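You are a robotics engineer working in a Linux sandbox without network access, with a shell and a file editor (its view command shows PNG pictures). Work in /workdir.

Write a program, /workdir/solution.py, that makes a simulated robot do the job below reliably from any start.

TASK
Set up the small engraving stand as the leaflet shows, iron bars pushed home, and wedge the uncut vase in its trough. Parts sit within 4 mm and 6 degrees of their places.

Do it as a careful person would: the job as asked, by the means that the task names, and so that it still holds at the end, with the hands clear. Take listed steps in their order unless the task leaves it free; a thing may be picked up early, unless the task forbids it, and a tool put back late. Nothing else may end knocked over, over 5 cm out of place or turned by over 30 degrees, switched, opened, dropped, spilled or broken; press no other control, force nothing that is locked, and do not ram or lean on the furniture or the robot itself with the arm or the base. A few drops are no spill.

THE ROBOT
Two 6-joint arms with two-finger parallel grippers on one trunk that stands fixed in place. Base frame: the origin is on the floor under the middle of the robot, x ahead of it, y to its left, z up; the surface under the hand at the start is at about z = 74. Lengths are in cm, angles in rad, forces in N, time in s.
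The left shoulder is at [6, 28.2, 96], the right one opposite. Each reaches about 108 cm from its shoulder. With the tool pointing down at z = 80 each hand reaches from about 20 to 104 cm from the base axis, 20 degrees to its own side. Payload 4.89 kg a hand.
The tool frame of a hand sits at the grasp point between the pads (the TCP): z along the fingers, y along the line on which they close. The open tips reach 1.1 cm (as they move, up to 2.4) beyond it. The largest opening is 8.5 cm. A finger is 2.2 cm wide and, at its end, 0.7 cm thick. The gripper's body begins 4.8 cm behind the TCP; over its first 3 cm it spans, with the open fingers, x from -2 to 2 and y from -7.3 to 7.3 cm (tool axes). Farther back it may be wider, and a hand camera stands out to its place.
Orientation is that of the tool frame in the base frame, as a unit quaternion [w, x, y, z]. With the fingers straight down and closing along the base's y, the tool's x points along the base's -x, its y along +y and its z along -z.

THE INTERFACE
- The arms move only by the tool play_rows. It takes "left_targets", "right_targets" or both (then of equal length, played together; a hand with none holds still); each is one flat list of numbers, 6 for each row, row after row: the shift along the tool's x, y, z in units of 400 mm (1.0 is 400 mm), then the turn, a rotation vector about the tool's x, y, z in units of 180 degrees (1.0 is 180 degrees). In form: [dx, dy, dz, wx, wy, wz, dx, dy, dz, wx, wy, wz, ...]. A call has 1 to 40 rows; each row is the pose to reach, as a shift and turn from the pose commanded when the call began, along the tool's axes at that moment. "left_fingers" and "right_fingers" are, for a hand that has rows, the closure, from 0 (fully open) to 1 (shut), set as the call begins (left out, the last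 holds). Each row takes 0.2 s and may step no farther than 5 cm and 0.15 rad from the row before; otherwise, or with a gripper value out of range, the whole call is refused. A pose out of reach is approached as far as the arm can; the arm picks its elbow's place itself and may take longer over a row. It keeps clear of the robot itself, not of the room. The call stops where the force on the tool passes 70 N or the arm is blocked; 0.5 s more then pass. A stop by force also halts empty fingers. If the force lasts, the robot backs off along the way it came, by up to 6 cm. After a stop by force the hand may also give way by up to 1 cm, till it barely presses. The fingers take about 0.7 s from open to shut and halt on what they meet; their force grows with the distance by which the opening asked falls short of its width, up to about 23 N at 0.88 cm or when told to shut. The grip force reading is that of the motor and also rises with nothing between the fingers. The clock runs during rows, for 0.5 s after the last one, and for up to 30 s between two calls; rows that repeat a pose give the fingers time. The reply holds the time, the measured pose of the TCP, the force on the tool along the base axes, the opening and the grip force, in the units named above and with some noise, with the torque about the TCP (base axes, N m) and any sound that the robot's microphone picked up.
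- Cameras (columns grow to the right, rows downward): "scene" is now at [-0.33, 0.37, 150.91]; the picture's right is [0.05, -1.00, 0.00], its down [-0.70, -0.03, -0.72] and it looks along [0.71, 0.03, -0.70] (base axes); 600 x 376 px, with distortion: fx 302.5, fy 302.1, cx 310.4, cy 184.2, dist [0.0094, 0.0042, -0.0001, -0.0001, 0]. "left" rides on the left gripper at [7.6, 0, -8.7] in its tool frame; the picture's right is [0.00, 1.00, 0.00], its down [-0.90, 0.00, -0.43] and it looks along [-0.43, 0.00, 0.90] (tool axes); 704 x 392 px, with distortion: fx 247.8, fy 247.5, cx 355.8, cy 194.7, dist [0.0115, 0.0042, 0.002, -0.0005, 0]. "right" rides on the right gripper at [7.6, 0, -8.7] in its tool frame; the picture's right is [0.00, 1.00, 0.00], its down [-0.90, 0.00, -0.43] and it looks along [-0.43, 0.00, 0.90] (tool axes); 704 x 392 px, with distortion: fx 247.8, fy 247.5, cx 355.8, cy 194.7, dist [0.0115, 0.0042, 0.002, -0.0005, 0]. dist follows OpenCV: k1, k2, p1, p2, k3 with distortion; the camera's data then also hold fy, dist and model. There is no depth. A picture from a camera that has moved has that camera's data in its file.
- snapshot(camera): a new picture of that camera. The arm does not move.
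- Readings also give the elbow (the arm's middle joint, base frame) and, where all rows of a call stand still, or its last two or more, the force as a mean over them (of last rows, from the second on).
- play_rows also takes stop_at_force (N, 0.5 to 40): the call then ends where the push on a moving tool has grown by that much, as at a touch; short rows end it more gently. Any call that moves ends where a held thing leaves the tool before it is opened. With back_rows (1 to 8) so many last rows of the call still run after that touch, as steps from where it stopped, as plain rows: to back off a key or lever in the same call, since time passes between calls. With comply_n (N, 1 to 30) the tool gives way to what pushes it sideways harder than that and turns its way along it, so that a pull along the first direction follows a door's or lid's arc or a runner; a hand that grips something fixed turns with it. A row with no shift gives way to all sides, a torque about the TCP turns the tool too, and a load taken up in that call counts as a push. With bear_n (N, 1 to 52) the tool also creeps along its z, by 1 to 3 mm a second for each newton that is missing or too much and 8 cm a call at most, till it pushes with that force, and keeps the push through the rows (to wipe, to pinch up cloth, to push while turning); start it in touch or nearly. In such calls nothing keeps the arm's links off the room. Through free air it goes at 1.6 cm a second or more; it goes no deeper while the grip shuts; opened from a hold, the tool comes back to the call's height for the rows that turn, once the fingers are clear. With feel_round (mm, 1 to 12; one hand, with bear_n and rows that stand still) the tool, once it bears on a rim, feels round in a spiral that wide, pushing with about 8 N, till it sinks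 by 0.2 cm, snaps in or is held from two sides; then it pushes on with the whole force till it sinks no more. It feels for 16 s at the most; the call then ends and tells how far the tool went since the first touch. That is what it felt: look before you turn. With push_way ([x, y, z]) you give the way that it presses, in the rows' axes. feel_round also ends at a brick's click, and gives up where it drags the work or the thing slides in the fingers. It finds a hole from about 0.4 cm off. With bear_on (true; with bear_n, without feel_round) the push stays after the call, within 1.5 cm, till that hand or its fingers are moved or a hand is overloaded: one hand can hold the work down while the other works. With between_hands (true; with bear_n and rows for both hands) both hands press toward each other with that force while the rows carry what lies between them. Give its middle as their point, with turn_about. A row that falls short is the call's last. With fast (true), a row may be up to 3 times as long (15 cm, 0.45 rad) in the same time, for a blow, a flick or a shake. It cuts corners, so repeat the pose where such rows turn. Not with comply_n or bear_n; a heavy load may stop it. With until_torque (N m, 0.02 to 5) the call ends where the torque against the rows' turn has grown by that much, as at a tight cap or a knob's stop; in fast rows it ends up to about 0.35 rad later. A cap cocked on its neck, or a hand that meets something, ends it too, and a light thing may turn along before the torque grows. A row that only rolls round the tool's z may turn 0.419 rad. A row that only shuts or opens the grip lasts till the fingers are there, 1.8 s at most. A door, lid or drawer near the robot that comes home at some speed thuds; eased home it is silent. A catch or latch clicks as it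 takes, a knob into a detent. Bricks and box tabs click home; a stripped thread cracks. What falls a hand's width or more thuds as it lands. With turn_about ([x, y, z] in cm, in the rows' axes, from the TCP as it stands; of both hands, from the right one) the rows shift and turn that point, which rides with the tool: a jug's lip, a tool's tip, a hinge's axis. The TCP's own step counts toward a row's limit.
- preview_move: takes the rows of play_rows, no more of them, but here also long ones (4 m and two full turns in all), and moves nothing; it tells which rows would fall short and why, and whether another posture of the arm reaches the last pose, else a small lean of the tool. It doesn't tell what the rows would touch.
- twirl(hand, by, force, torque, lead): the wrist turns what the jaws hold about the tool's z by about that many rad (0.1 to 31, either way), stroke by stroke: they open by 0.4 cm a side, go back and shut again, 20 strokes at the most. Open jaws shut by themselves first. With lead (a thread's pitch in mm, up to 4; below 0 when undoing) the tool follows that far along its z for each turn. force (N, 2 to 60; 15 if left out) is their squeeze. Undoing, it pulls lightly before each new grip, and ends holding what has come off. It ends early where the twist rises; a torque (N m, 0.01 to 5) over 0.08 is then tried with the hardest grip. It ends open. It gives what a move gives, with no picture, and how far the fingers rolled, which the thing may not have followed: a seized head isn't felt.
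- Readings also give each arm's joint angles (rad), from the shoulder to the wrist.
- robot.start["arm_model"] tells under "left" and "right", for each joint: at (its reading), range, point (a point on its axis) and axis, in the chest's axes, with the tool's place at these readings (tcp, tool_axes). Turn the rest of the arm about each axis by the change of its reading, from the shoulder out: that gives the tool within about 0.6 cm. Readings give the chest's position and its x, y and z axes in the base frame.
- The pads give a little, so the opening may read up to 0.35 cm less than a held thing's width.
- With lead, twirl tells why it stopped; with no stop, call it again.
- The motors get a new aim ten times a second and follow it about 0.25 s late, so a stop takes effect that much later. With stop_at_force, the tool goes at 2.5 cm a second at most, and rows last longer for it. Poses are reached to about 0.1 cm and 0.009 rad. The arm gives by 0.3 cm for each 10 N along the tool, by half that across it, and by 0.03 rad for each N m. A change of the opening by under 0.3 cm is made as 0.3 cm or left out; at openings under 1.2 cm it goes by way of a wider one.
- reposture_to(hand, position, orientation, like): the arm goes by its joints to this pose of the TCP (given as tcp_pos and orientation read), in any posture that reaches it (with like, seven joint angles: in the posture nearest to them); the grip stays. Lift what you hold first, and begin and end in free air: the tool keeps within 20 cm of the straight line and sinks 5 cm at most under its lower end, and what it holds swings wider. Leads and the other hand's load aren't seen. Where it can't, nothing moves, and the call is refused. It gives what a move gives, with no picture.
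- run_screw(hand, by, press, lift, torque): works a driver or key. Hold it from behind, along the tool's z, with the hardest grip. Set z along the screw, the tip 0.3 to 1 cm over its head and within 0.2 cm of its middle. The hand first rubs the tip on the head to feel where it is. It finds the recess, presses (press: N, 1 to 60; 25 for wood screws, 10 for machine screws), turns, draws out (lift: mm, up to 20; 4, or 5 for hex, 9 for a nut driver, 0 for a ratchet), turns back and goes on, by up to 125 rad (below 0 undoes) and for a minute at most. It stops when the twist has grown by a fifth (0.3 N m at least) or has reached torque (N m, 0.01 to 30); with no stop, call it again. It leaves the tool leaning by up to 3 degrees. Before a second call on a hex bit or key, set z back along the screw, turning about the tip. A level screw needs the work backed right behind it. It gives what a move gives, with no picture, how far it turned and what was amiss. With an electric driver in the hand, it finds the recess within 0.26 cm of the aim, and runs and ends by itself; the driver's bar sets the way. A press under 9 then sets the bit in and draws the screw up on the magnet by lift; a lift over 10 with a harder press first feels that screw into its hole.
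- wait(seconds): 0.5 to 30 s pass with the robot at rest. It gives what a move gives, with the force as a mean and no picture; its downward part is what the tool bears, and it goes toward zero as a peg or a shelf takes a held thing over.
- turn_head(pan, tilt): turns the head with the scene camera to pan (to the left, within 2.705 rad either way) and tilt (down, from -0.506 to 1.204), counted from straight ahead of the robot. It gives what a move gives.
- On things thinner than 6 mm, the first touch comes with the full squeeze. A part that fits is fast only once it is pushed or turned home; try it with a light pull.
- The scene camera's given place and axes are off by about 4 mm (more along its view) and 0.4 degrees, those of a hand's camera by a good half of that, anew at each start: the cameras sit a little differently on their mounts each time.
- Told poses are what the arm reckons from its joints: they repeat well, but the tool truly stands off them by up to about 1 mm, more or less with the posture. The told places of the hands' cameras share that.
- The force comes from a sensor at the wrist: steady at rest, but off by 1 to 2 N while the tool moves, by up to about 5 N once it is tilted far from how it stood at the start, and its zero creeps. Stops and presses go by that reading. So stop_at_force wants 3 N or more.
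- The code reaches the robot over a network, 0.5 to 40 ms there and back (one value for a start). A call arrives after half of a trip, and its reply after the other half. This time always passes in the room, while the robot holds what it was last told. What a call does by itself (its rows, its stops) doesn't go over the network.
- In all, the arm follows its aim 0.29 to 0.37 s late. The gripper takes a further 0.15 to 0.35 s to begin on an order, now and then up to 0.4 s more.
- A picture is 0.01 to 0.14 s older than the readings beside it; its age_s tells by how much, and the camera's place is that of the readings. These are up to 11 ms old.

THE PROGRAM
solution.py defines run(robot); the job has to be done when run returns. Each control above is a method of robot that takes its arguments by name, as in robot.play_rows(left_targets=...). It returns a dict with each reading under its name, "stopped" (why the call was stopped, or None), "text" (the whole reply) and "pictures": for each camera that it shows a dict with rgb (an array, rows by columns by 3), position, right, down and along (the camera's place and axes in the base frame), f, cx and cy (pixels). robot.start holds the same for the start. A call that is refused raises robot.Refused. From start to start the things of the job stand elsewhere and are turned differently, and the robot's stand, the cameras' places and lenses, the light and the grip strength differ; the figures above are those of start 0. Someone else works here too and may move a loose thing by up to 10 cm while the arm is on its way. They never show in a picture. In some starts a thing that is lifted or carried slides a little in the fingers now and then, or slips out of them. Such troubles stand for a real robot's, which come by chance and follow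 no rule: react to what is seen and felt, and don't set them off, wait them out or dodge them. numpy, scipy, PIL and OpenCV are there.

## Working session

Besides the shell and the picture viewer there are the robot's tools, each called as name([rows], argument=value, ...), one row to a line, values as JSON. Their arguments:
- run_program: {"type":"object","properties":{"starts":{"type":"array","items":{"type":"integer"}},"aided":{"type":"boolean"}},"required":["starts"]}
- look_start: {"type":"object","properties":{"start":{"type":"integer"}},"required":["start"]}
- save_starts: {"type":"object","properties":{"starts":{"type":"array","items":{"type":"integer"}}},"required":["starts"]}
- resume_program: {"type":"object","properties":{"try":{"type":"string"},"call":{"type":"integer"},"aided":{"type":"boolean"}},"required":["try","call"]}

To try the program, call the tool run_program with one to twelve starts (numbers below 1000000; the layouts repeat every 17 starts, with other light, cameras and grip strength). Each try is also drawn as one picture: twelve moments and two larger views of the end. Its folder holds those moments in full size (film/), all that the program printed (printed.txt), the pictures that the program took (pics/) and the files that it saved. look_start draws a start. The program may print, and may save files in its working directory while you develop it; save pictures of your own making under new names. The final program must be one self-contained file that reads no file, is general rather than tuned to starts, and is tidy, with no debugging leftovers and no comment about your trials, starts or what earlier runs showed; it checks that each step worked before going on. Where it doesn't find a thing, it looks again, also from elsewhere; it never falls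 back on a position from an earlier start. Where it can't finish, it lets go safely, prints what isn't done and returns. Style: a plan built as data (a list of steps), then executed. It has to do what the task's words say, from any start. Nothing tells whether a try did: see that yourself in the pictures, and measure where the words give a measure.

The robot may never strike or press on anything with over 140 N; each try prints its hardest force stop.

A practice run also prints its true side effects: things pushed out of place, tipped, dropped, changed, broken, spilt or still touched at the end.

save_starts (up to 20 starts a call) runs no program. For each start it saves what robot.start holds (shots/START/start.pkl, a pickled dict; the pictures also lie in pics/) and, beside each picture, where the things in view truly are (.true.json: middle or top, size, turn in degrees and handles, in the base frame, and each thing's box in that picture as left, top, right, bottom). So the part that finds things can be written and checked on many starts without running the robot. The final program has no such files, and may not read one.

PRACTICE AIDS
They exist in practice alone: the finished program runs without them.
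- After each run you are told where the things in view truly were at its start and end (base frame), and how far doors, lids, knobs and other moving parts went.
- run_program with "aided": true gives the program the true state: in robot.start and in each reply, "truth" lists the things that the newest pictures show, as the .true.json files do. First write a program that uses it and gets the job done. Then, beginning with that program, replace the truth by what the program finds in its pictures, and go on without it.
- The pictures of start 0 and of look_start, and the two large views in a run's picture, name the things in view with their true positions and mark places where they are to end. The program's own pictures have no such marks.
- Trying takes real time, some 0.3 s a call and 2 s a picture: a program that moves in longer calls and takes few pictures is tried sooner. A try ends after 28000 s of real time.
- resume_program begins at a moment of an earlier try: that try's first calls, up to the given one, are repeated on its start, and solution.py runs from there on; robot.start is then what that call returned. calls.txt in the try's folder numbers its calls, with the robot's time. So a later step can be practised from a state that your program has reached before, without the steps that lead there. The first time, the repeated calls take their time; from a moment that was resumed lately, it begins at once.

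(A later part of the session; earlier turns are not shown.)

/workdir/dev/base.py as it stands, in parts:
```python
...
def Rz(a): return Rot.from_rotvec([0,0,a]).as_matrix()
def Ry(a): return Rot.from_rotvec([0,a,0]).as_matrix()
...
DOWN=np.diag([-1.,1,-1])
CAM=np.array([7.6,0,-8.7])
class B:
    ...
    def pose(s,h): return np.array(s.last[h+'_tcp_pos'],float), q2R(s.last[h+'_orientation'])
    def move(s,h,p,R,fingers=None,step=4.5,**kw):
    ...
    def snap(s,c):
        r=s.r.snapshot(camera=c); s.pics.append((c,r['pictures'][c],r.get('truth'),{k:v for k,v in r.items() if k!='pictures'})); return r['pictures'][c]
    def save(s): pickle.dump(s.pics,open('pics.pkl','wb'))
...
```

View /tmp/a.png

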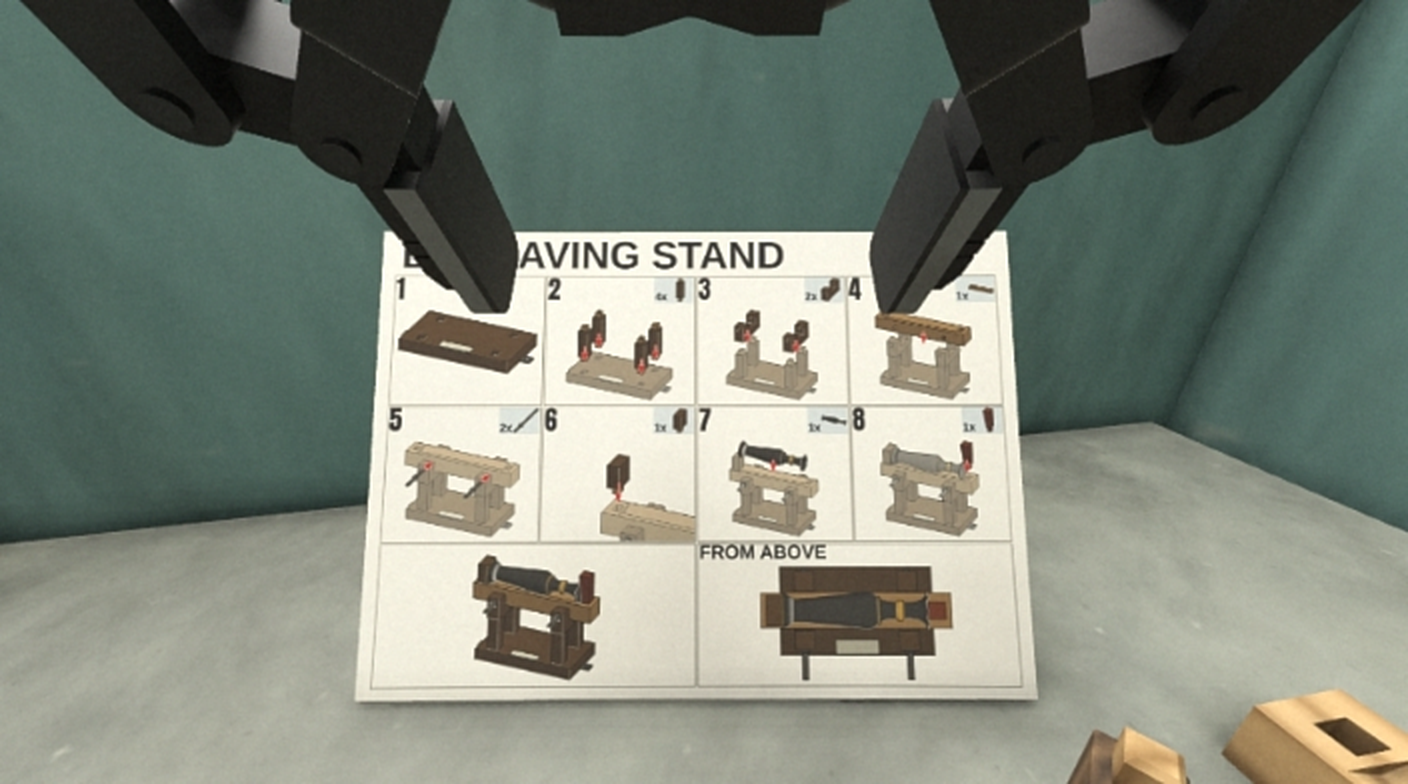

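View /tmp/b.png

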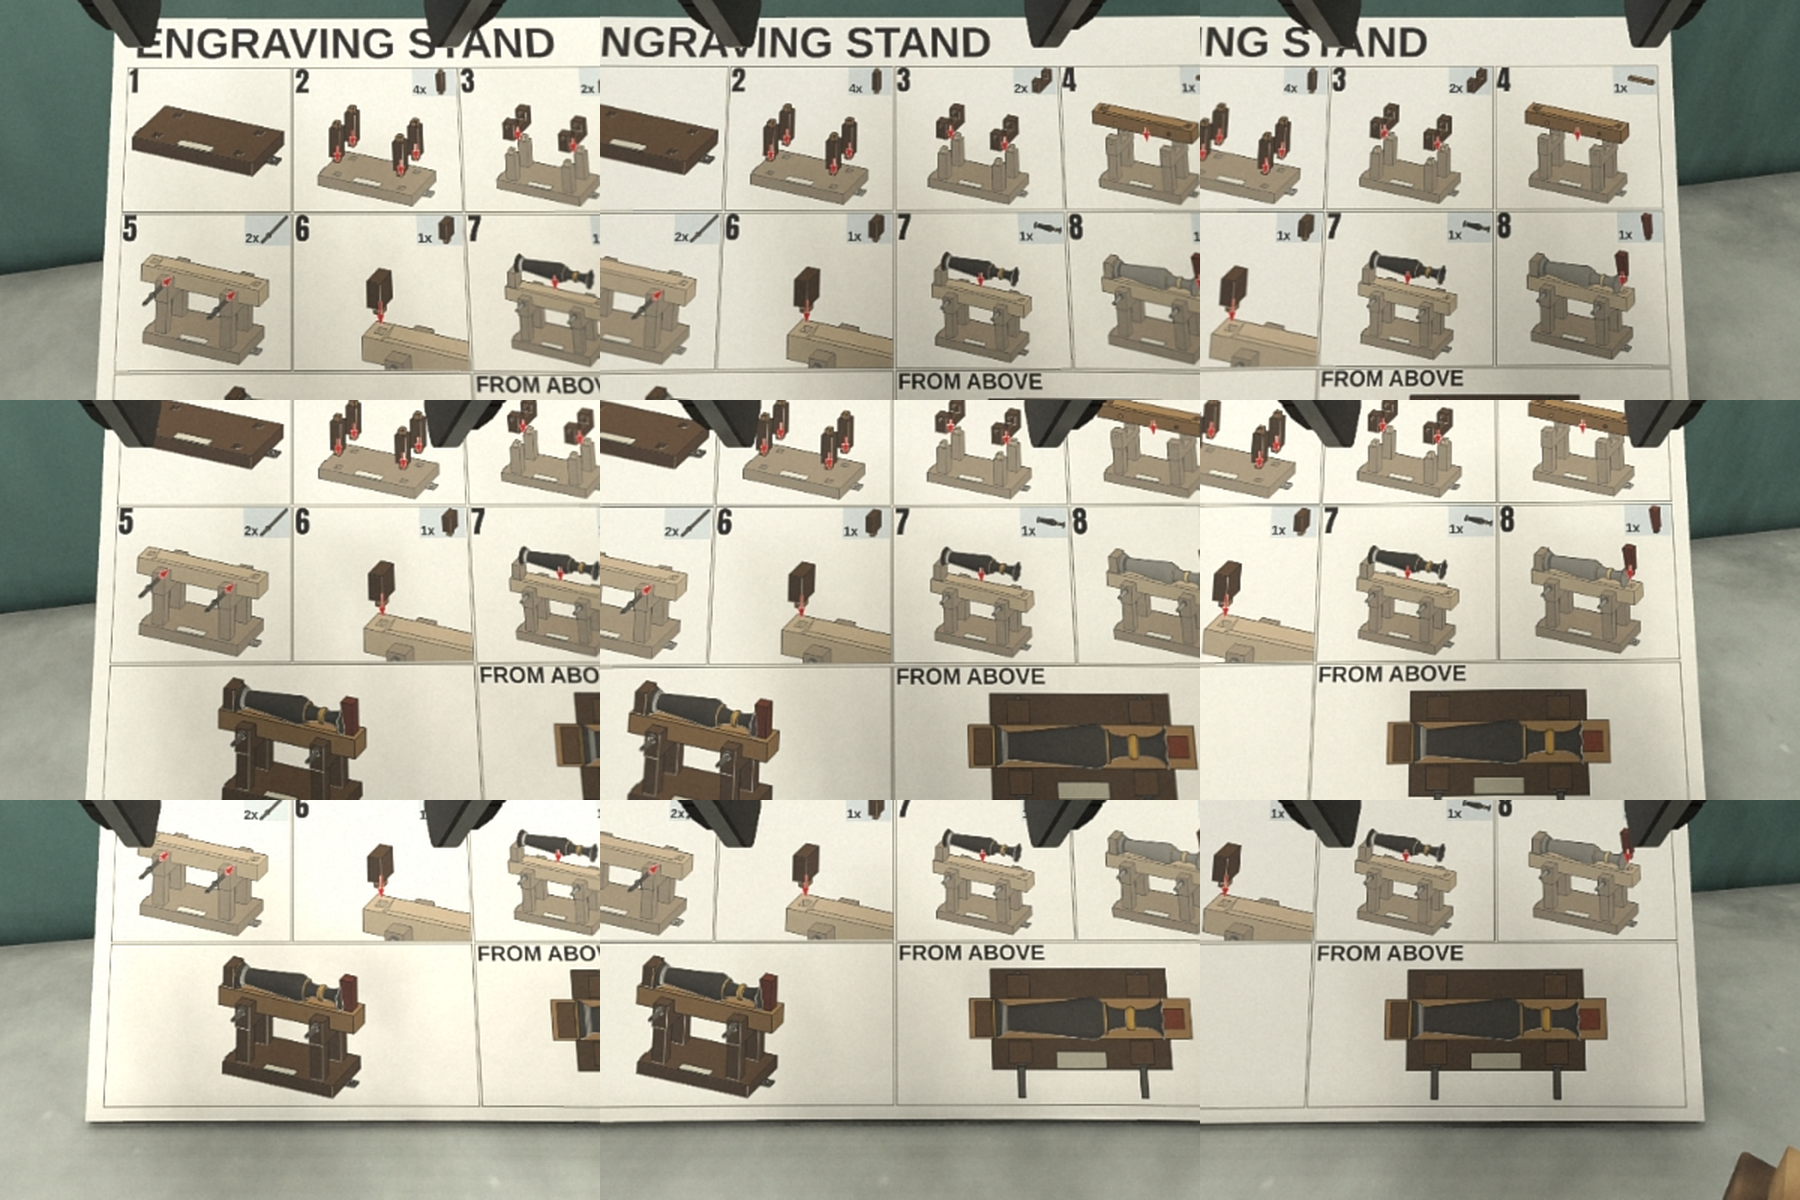

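```bash
cd /workdir; python3 -c "
from PIL import Image
import glob
fs=sorted(glob.glob('runs/003_start1/pics/0*_right.png'))[2:]
def crop(col,row,x0,y0,w,h):
    i=row*3+(2-col)
    im=Image.open(fs[i]).rotate(180)
    return im.crop((152+x0/1.5,125+y0/1.5,152+(x0+w)/1.5,125+(y0+h)/1.5)).resize((600,int(600*h/w)),Image.BICUBIC)
W=Image.new('RGB',(1800,1000))
W.paste(crop(0,0,290,60,180,150),(0,0))
W.paste(crop(1,0,290,60,180,150),(600,0))
W.paste(crop(2,0,290,60,180,150),(1200,0))
W.paste(crop(0,1,115,105,180,160),(0,500))
W.paste(crop(0,1,295,105,180,160),(600,500))
W.paste(crop(2,1,295,105,180,160),(1200,500))
W.save('/tmp/b.png')
W=Image.new('RGB',(1800,700))
W.paste(crop(0,2,200,145,200,160).resize((875,700),Image.BICUBIC),(0,0))
W.paste(crop(2,2,170,145,260,170).resize((920,602),Image.BICUBIC),(880,0))
W.save('/tmp/a.png')
"
```

```text
(no output)
```

View /tmp/b.png

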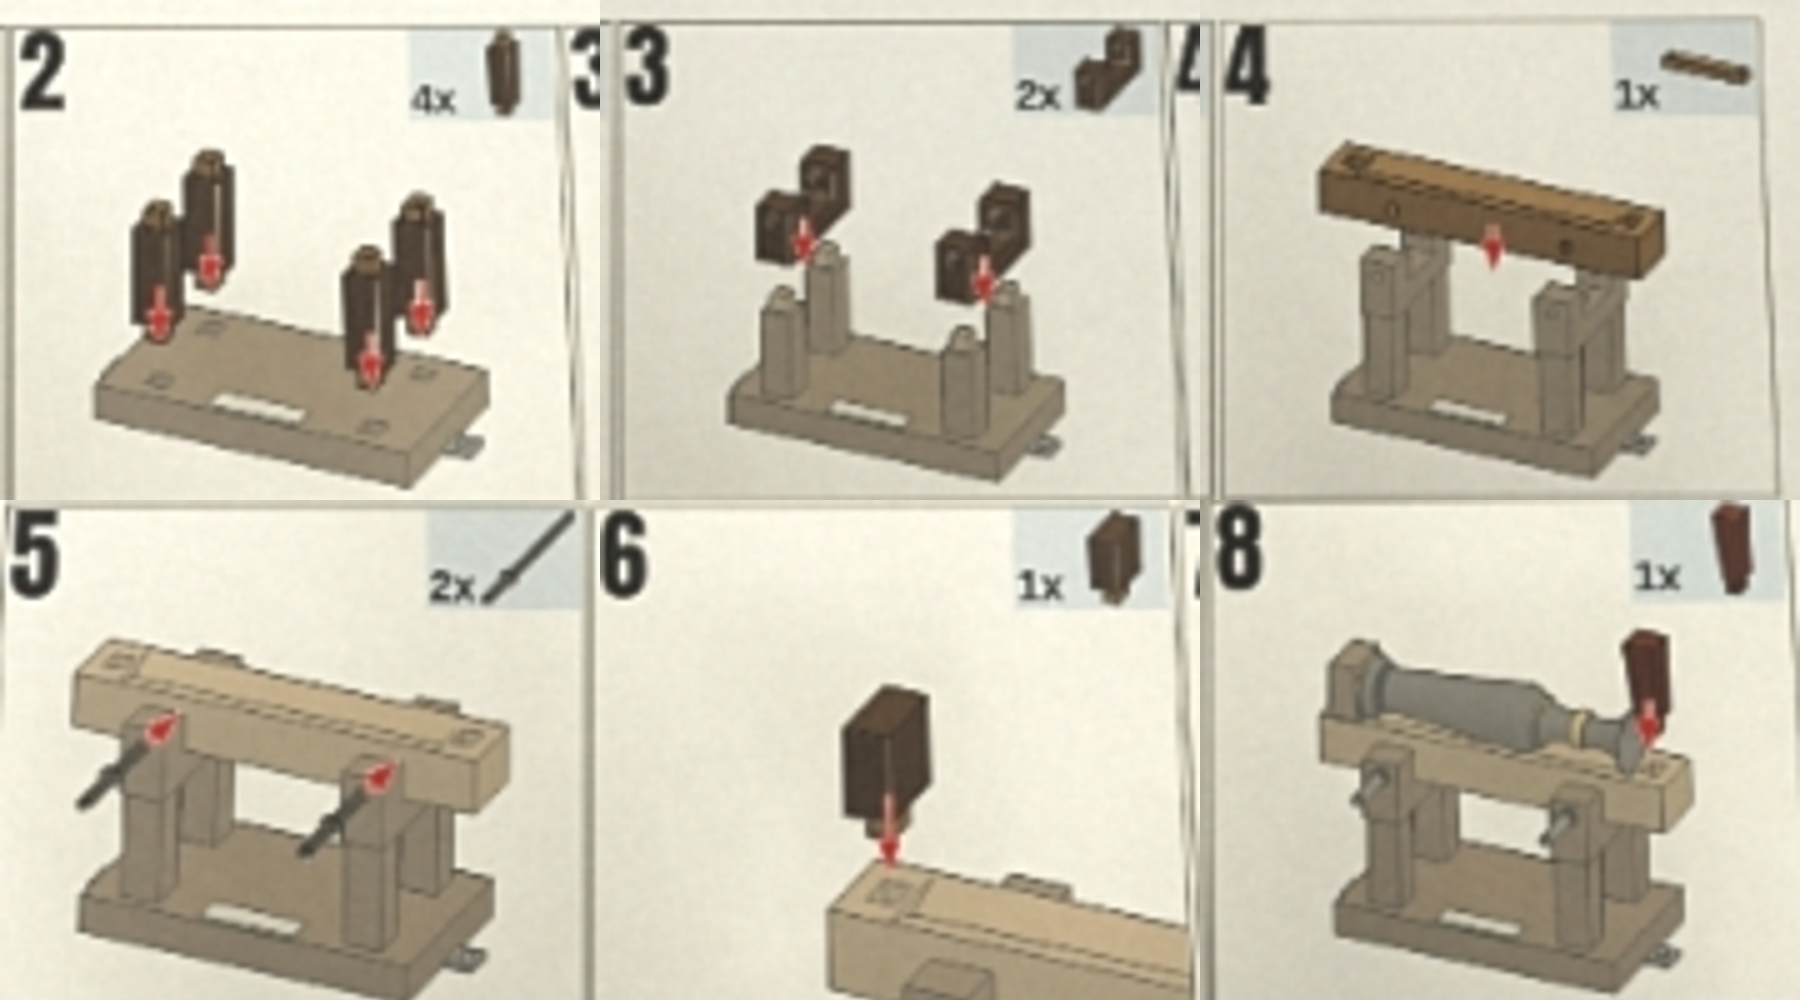

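View /tmp/a.png

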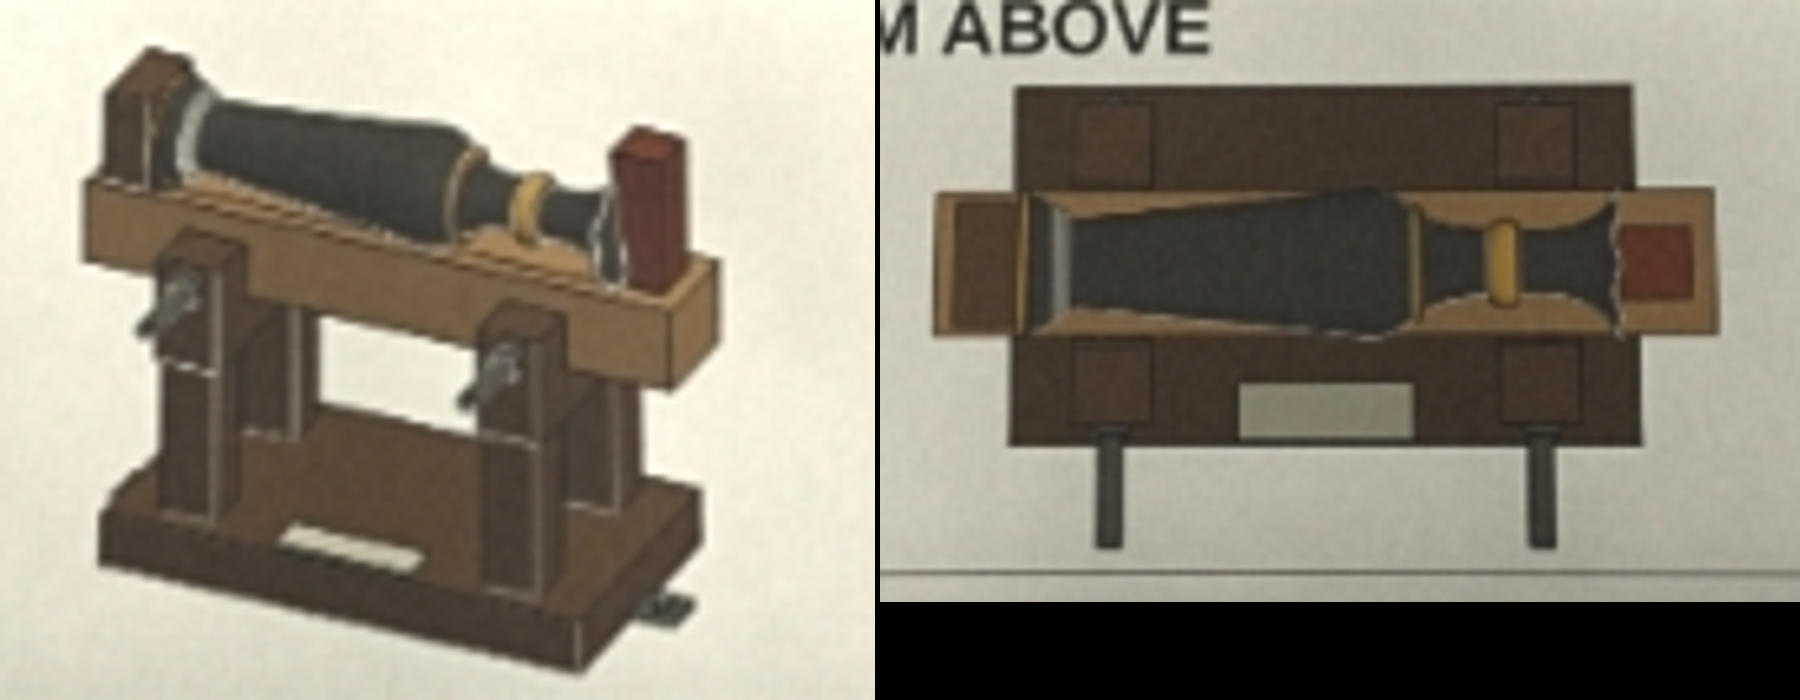

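```bash
cd /workdir; cat > dev/e2.py <<'EOF'
def run(robot):
    b=B(robot)
    def look(h,t,dist,yaw,tilt):
        # tilt: camera axis from vertical toward heading yaw
        R=Rz(np.radians(yaw))@Ry(np.radians(25.6-tilt))@DOWN
        along=R@np.array([-0.432,0,0.902]); c=np.array(t)-along*dist; p=c-R@CAM
        p0,R0=b.pose(h)
        b.move(h,[p0[0],p0[1],max(p0[2],93)],R0)
        b.move(h,[p[0],p[1],max(p[2],93)],R)
        b.move(h,p,R); b.snap(h)
    b.move('left',[54,40,105],DOWN)
    look('right',[62,-8,76.4],18,0,0)      #base
    look('right',[62,-8,76.4],22,0,45)
    look('right',[75.3,-7.1,79],16,-12,0)  #bearer
    look('right',[75.3,-7.1,77],17,-12,50)
    look('right',[75.3,-7.1,77],18,-70,50)
    look('right',[50.4,-15.5,80],16,0,0)  #cleat
    look('right',[50.4,-15.5,78],17,0,50)
    look('right',[50.4,-15.5,78],17,-80,50)
    look('right',[51.9,-32.2,77],16,0,0)  #wedge
    look('right',[51.9,-32.2,76],19,-45,30)
    look('right',[52,-41.5,78],17,0,0)  #plank
    look('right',[72,-41.5,78],17,0,0)
    look('right',[61.6,-41.5,78],20,-90,0)
    look('right',[61.6,-41.5,77],22,-90,45)
    look('right',[57.5,-49.5,78],20,-90,0)
    look('right',[57.5,-49.5,78],22,80,50)
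    b.move('right',[55,-35,105],DOWN)
    look('left',[52.8,21.6,76],23,0,0)
    look('left',[49.9,11.4,75],17,-39,0)
    look('left',[78.4,24.3,85],16,23,0)
    look('left',[78.4,24.3,81],19,23,55)
    look('left',[52.8,21.6,76],22,80,30)
    b.save()
EOF
cat dev/base.py dev/e2.py > solution.py
```

```text
(no output)
```

run_program(starts=[1], aided=true)

```text
start 1: the program ran to its end; ended at 104 s after 86 calls; force stops 0; side effects: none; picture: runs/004_start1/film.png
truly, at the start (base frame, cm): stand leg middle [49.4, 28.2, 79.6], turned 132.0 degrees; stand leg middle [73.2, -24.5, 79.6], turned -50.0 degrees; stand leg middle [59.8, 27.0, 79.6], turned 157.0 degrees; stand leg middle [78.4, 24.3, 79.6], turned 23.0 degrees; cross bearer middle [75.3, -7.1, 76.7], turned -12.0 degrees; cross bearer middle [46.8, -24.1, 76.7], turned -53.0 degrees; trough plank middle [61.6, -41.5, 76.1], turned 0.0 degrees; iron bar middle [52.8, 21.6, 76.0], turned -90.0 degrees; iron bar middle [49.9, 11.4, 74.9], turned -39.0 degrees; cleat middle [50.4, -15.5, 77.3], turned 94.0 degrees; uncut vase middle [57.5, -49.5, 77.9], turned -90.0 degrees; wedge middle [51.9, -32.2, 75.4], turned -178.0 degrees; leaflet middle [94.7, -11.9, 87.3], turned -101.0 degrees
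truly, at the end (base frame, cm): stand leg middle [49.4, 28.2, 79.6], turned 132.0 degrees; stand leg middle [73.2, -24.5, 79.6], turned -50.0 degrees; stand leg middle [59.8, 27.0, 79.6], turned 157.0 degrees; stand leg middle [78.4, 24.3, 79.6], turned 23.0 degrees; cross bearer middle [75.3, -7.1, 76.7], turned -12.0 degrees; cross bearer middle [46.8, -24.1, 76.7], turned -53.0 degrees; trough plank middle [61.6, -41.5, 76.1], turned 0.0 degrees; iron bar middle [52.8, 21.6, 76.0], turned -90.0 degrees; iron bar middle [49.9, 11.4, 74.9], turned -39.0 degrees; cleat middle [50.4, -15.5, 77.3], turned 94.0 degrees; uncut vase middle [57.5, -49.5, 77.9], turned -90.0 degrees; wedge middle [51.9, -32.2, 75.4], turned -178.0 degrees
-0.4] gap 8.53 j [-0.702, 0.216, 0.0, 1.895, 1.888, 1.206, -2.138]
move right [ 56.4  -55.74  87.36] err [-0.01  0.03  0.02] 0.004 None F [0.3, 0.0, 0.3] gap 8.53 j [-0.702, 0.297, 0.0, 1.965, 2.037, 1.206, -2.136]
move right [ 55 -35 105] err [-0.1   0.05 -0.04] 0.004 None F [-0.1, 0.1, 0.2] gap 8.53 j [-0.131, -0.012, 0.0, 1.824, 1.812, 1.573, -0.134]
move left [ 53.97  39.98 104.98] err [ 0.   -0.01  0.  ] 0.0 None F [-0.8, 0.0, -1.1] gap 8.53 j [-0.241, -0.047, 0.0, 1.857, 1.81, 1.571, -0.239]
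move left [55.9 21.6 93. ] err [-0.04 -0.1  -0.01] 0.006 None F [-1.3, 1.6, -0.9] gap 8.53 j [0.119, 0.422, 0.0, 1.559, 1.536, 1.527, 0.106]
move left [55.9  21.6  87.87] err [-0.01  0.07 -0.  ] 0.006 None F [-0.7, 1.6, -0.4] gap 8.53 j [0.112, 0.475, 0.0, 1.625, 1.655, 1.52, 0.096]
move left [55.89 21.67 93.  ] err [0.05 0.04 0.04] 0.002 None F [0.3, 0.0, -2.0] gap 8.53 j [0.112, 0.419, 0.0, 1.562, 1.538, 1.52, 0.096]
move left [52.31  9.45 93.  ] err [ 0.07 -0.06 -0.04] 0.005 None F [-1.7, 0.9, -1.7] gap 8.53 j [0.422, 0.494, 0.0, 1.454, 1.517, 1.681, -0.232]
move left [52.31  9.45 80.87] err [-0.04  0.06 -0.  ] 0.005 None F [-1.6, 1.3, -0.5] gap 8.53 j [0.421, 0.634, 0.0, 1.576, 1.772, 1.681, -0.232]
move left [52.27  9.51 93.  ] err [-0.05 -0.02  0.04] 0.004 None F [-1.4, 1.1, -2.1] gap 8.53 j [0.421, 0.49, 0.0, 1.456, 1.513, 1.681, -0.232]
move left [81.25 25.51 93.  ] err [ 0.03 -0.02 -0.1 ] 0.006 None F [-0.9, 0.8, -1.6] gap 8.53 j [-0.01, 1.037, 0.0, 0.506, 1.119, 1.408, 0.354]
move left [81.25 25.51 89.87] err [-0.01 -0.04  0.06] 0.007 None F [-0.1, 0.5, -0.9] gap 8.53 j [-0.012, 1.025, 0.0, 0.604, 1.216, 1.405, 0.36]
move left [81.24 25.47 93.  ] err [-0.05  0.04 -0.04] 0.002 None F [-0.4, 1.3, -1.8] gap 8.53 j [-0.012, 1.018, 0.0, 0.539, 1.147, 1.405, 0.36]
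move left [74.1  22.47 93.  ] err [-0.02  0.08  0.03] 0.006 None F [1.0, -0.6, 0.4] gap 8.53 j [0.18, 0.494, 0.0, 1.721, 2.653, 1.84, 0.515]
move left [74.1  22.47 88.05] err [-0.02 -0.06  0.01] 0.004 None F [0.5, 0.0, 0.6] gap 8.53 j [0.183, 0.572, 0.0, 1.754, 2.766, 1.845, 0.525]
move left [74.08 22.41 93.  ] err [0.06 0.   0.  ] 0.002 None F [-0.9, 0.2, 0.3] gap 8.53 j [0.183, 0.497, 0.0, 1.719, 2.656, 1.845, 0.525]
move left [52.32 18.89 93.  ] err [0.02 0.15 0.08] 0.007 None F [0.1, -0.2, -0.4] gap 8.53 j [0.236, 0.168, 0.0, 1.958, 2.126, 1.646, 1.627]
move left [52.32 18.89 86.97] err [-0.01 -0.07 -0.03] 0.008 None F [-0.3, -0.3, 0.2] gap 8.53 j [0.239, 0.267, 0.0, 2.023, 2.278, 1.646, 1.637]
```

```bash
cd /workdir; cat > dev/mont.py <<'EOF'
import sys,pickle,numpy as np,cv2
def mont(run,idx,out,crop=(172,20,532,270),scale=1.65,cols=3,gamma=0.75):
    P=pickle.load(open(f'{run}/pics.pkl','rb'))
    ims=[]
    for i in idx:
        im=P[i][1]['rgb'][crop[1]:crop[3],crop[0]:crop[2],::-1]
        im=cv2.resize(im,None,fx=scale,fy=scale,interpolation=cv2.INTER_CUBIC)
        im=(255*(im/255.)**gamma).astype(np.uint8)[::-1,::-1].copy()
        cv2.putText(im,str(i),(5,25),0,0.8,(0,255,255),2)
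        ims.append(im)
    while len(ims)%cols: ims.append(ims[0]*0)
    cv2.imwrite(out,np.vstack([np.hstack(ims[i:i+cols]) for i in range(0,len(ims),cols)]))
EOF
python3 -c "
import sys;sys.path.insert(0,'dev')
from mont import *
mont('runs/004_start1',range(0,9),'/tmp/a.png',crop=(172,50,532,310))
mont('runs/004_start1',range(9,21),'/tmp/b.png',crop=(152,40,552,310),scale=1.5)
"
```

```text
(no output)
```

View /tmp/a.png

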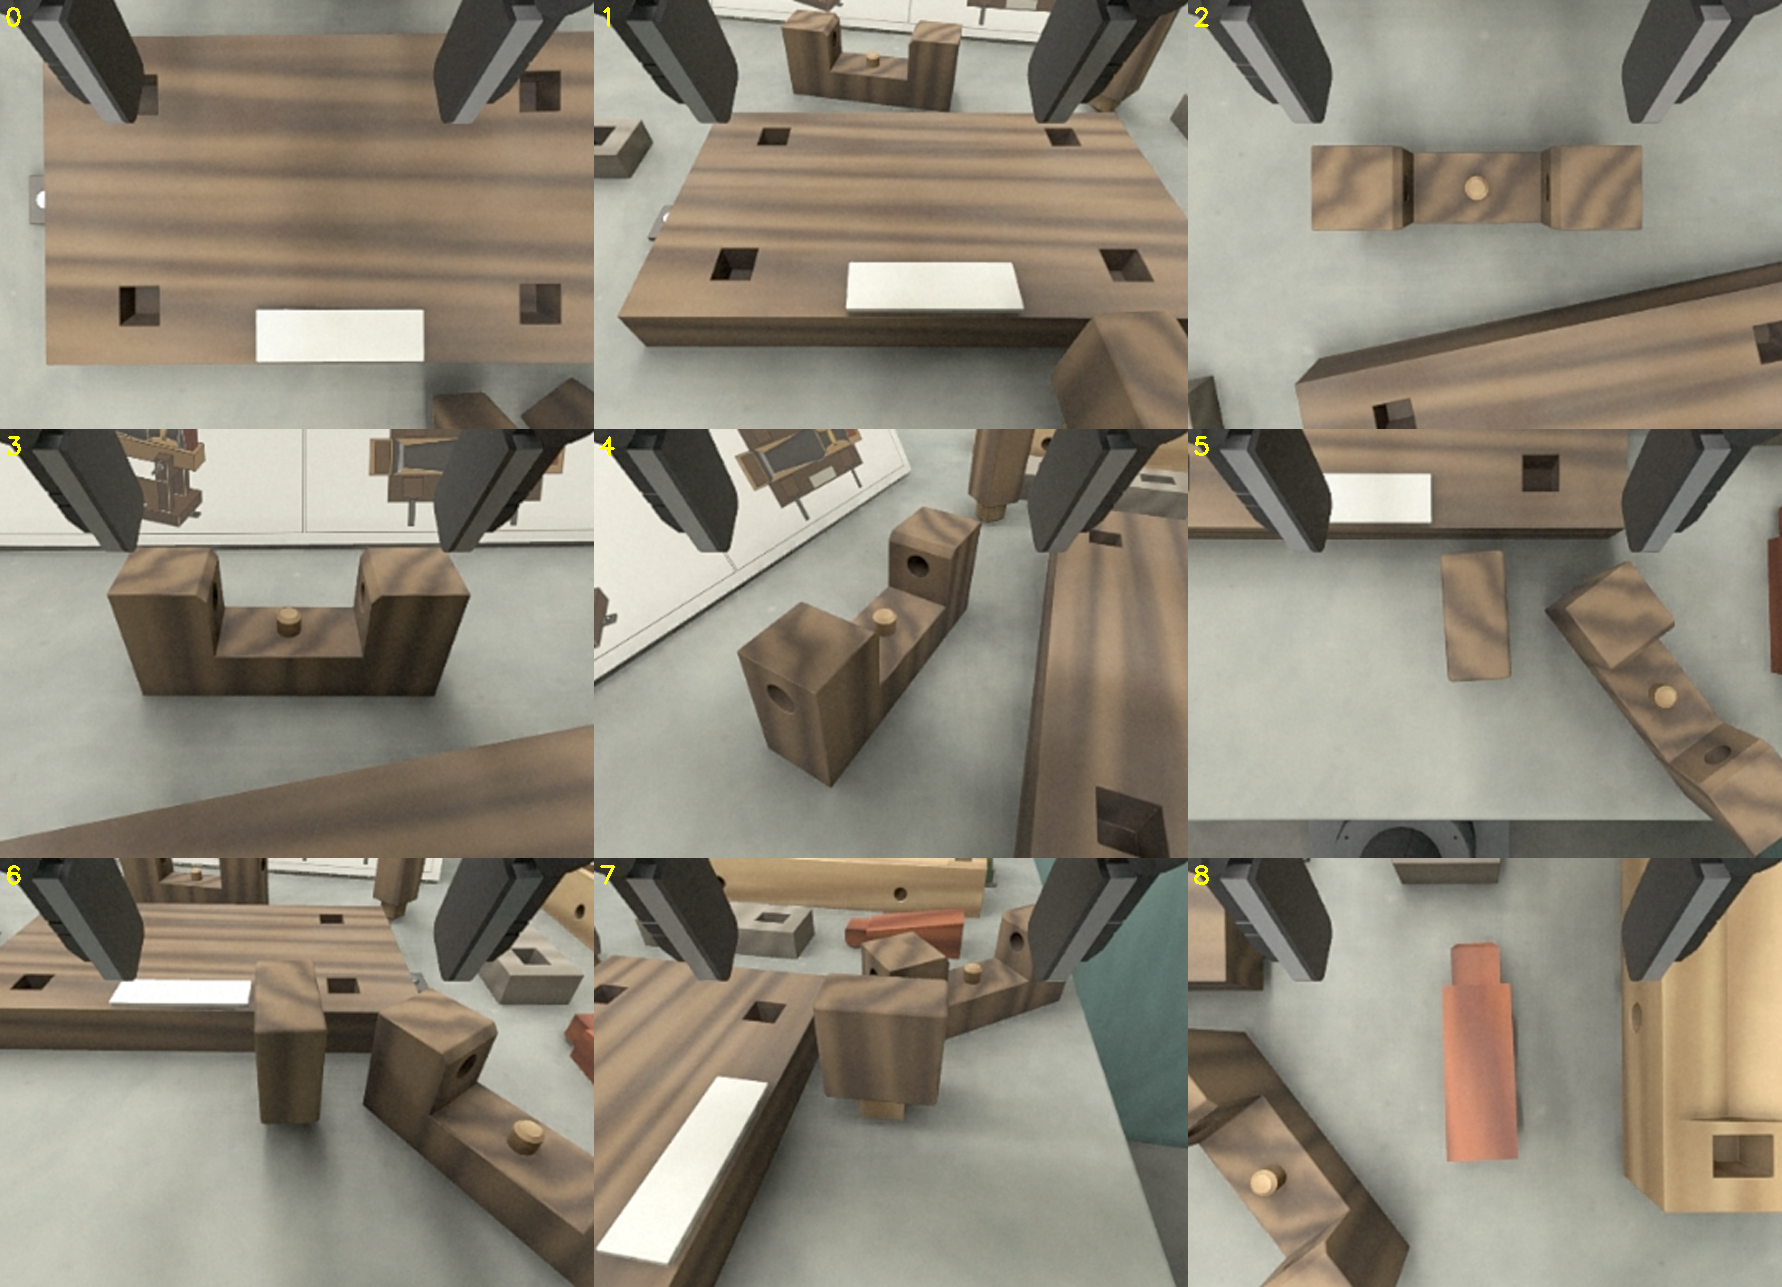

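View /tmp/b.png

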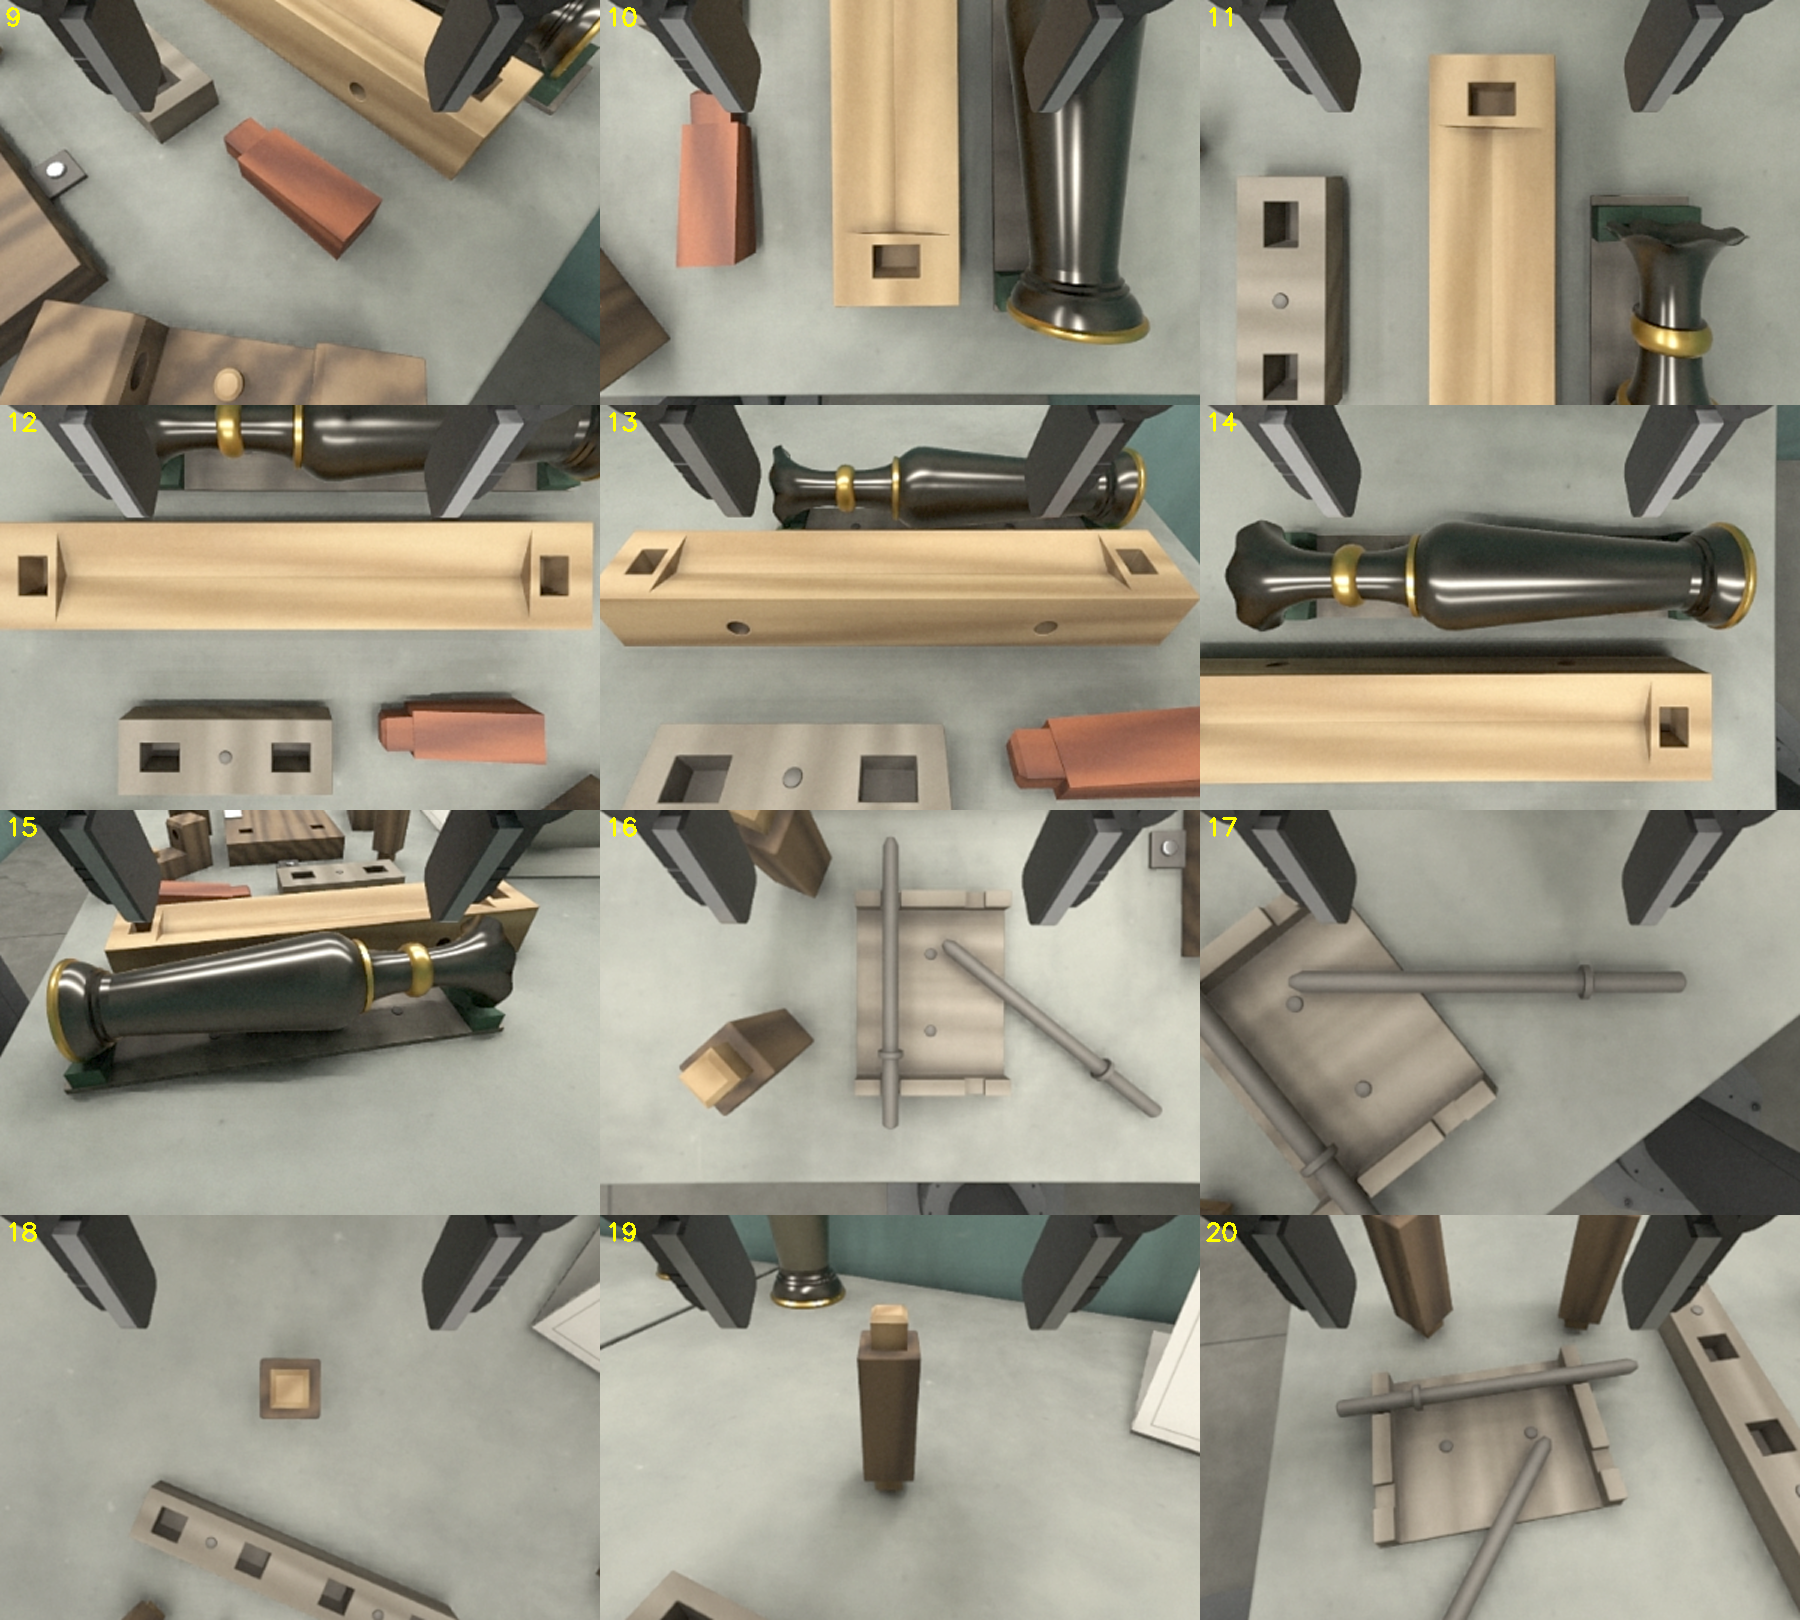

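```bash
cd /workdir; cat > dev/rect.py <<'EOF'
import numpy as np,cv2,pickle
def proj(p,X):
    d=X-np.array(p['position']); x=d@np.array(p['right']); y=d@np.array(p['down']); z=d@np.array(p['along'])
    x=x/z;y=y/z;k1,k2,p1,p2,k3=p['dist'];r2=x*x+y*y;k=1+k1*r2+k2*r2*r2+k3*r2**3
    return np.stack([p['f']*(x*k+2*p1*x*y+p2*(r2+2*x*x))+p['cx'],p['fy']*(y*k+p1*(r2+2*y*y)+2*p2*x*y)+p['cy']],-1)
def rect(p,o,u,v,ur,vr,res=50,gamma=0.7,label=''):
    o,u,v=[np.array(a,float) for a in (o,u,v)]
    a=np.arange(ur[0]*res,ur[1]*res)/res; b=np.arange(vr[1]*res,vr[0]*res,-1)/res
    X=o+a[None,:,None]*u+b[:,None,None]*v
    m=proj(p,X).astype(np.float32)
    im=cv2.remap(p['rgb'][:,:,::-1],m[...,0],m[...,1],cv2.INTER_CUBIC)
    im=(255*(im/255.)**gamma).astype(np.uint8)
    ov=im.copy()
    for k in range(int(np.ceil(ur[0])),int(ur[1])+1):
        x=int(round((k-ur[0])*res)); cv2.line(ov,(x,0),(x,im.shape[0]),(255,255,0),1); cv2.putText(im,str(k),(x+2,12),0,0.4,(0,0,255),1);cv2.putText(ov,str(k),(x+2,12),0,0.4,(0,0,255),1)
    for k in range(int(np.ceil(vr[0])),int(vr[1])+1):
        y=int(round((vr[1]-k)*res)); cv2.line(ov,(0,y),(im.shape[1],y),(255,255,0),1); cv2.putText(im,str(k),(2,y-2),0,0.4,(0,0,255),1);cv2.putText(ov,str(k),(2,y-2),0,0.4,(0,0,255),1)
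    im=cv2.addWeighted(im,0.65,ov,0.35,0); cv2.putText(im,label,(20,im.shape[0]-8),0,0.6,(0,255,255),2)
    return im
def tile(ims,W=1800):
    x=y=h=0;pos=[]
    for im in ims:
        if x+im.shape[1]>W: x=0;y+=h;h=0
        pos.append((x,y));x+=im.shape[1];h=max(h,im.shape[0])
    out=np.zeros((y+h,W,3),np.uint8)
    for im,(x,y) in zip(ims,pos): out[y:y+im.shape[0],x:x+im.shape[1]]=im[:,:W]
    return out
def ax(deg):
    a=np.radians(deg); return np.array([np.cos(a),np.sin(a),0]),np.array([-np.sin(a),np.cos(a),0])
Z=np.array([0,0,1.])
EOF
python3 -c "
import sys;sys.path.insert(0,'dev')
from rect import *
P=[x[1] for x in pickle.load(open('runs/004_start1/pics.pkl','rb'))]
ims=[]
u,v=ax(-12); c=np.array([75.3,-7.1,74])
ims.append(rect(P[2],c+5.4*Z,-v,u,(-7,7),(-2,2),label='bearer top'))
ims.append(rect(P[3],c-1.6*u,-v,Z,(-7,7),(-1,7),label='bearer side'))
ims.append(rect(P[4],c+6.2*v,u,Z,(-3,3),(-1,7),label='end'))
u,v=ax(94); c=np.array([50.4,-15.5,74])
ims.append(rect(P[7],c+1.2*u,-v,Z,(-3,3),(-1,7),label='cleat'))
ims.append(rect(P[7],c+0.85*u,-v,Z,(-3,3),(-1,3),label='cleat tenon'))
u,v=ax(23); c=np.array([78.4,24.3,74])
ims.append(rect(P[18],c+9.8*Z,-v,u,(-2,2),(-2,2),label='leg 9.8'))
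ims.append(rect(P[18],c+11.2*Z,-v,u,(-2,2),(-2,2),label='leg 11.2'))
ims.append(rect(P[19],c-1.4*u,-v,Z,(-2,2),(-1,12),label='leg'))
ims.append(rect(P[19],c-0.85*u,-v,Z,(-2,2),(-1,12),label='leg ten'))
u,v=ax(-39); c=np.array([49.9,11.4,74.9])
ims.append(rect(P[17],c,-v,u,(-10,10),(-1.5,1.5),label='bar'))
u,v=ax(-178); c=np.array([51.9,-32.2,74])
ims.append(rect(P[8],c+2.6*Z,-u,-v,(-5,5),(-2,2),label='wedge'))
cv2.imwrite('/tmp/a.png',tile(ims))
"
```

```text
(no output)
```

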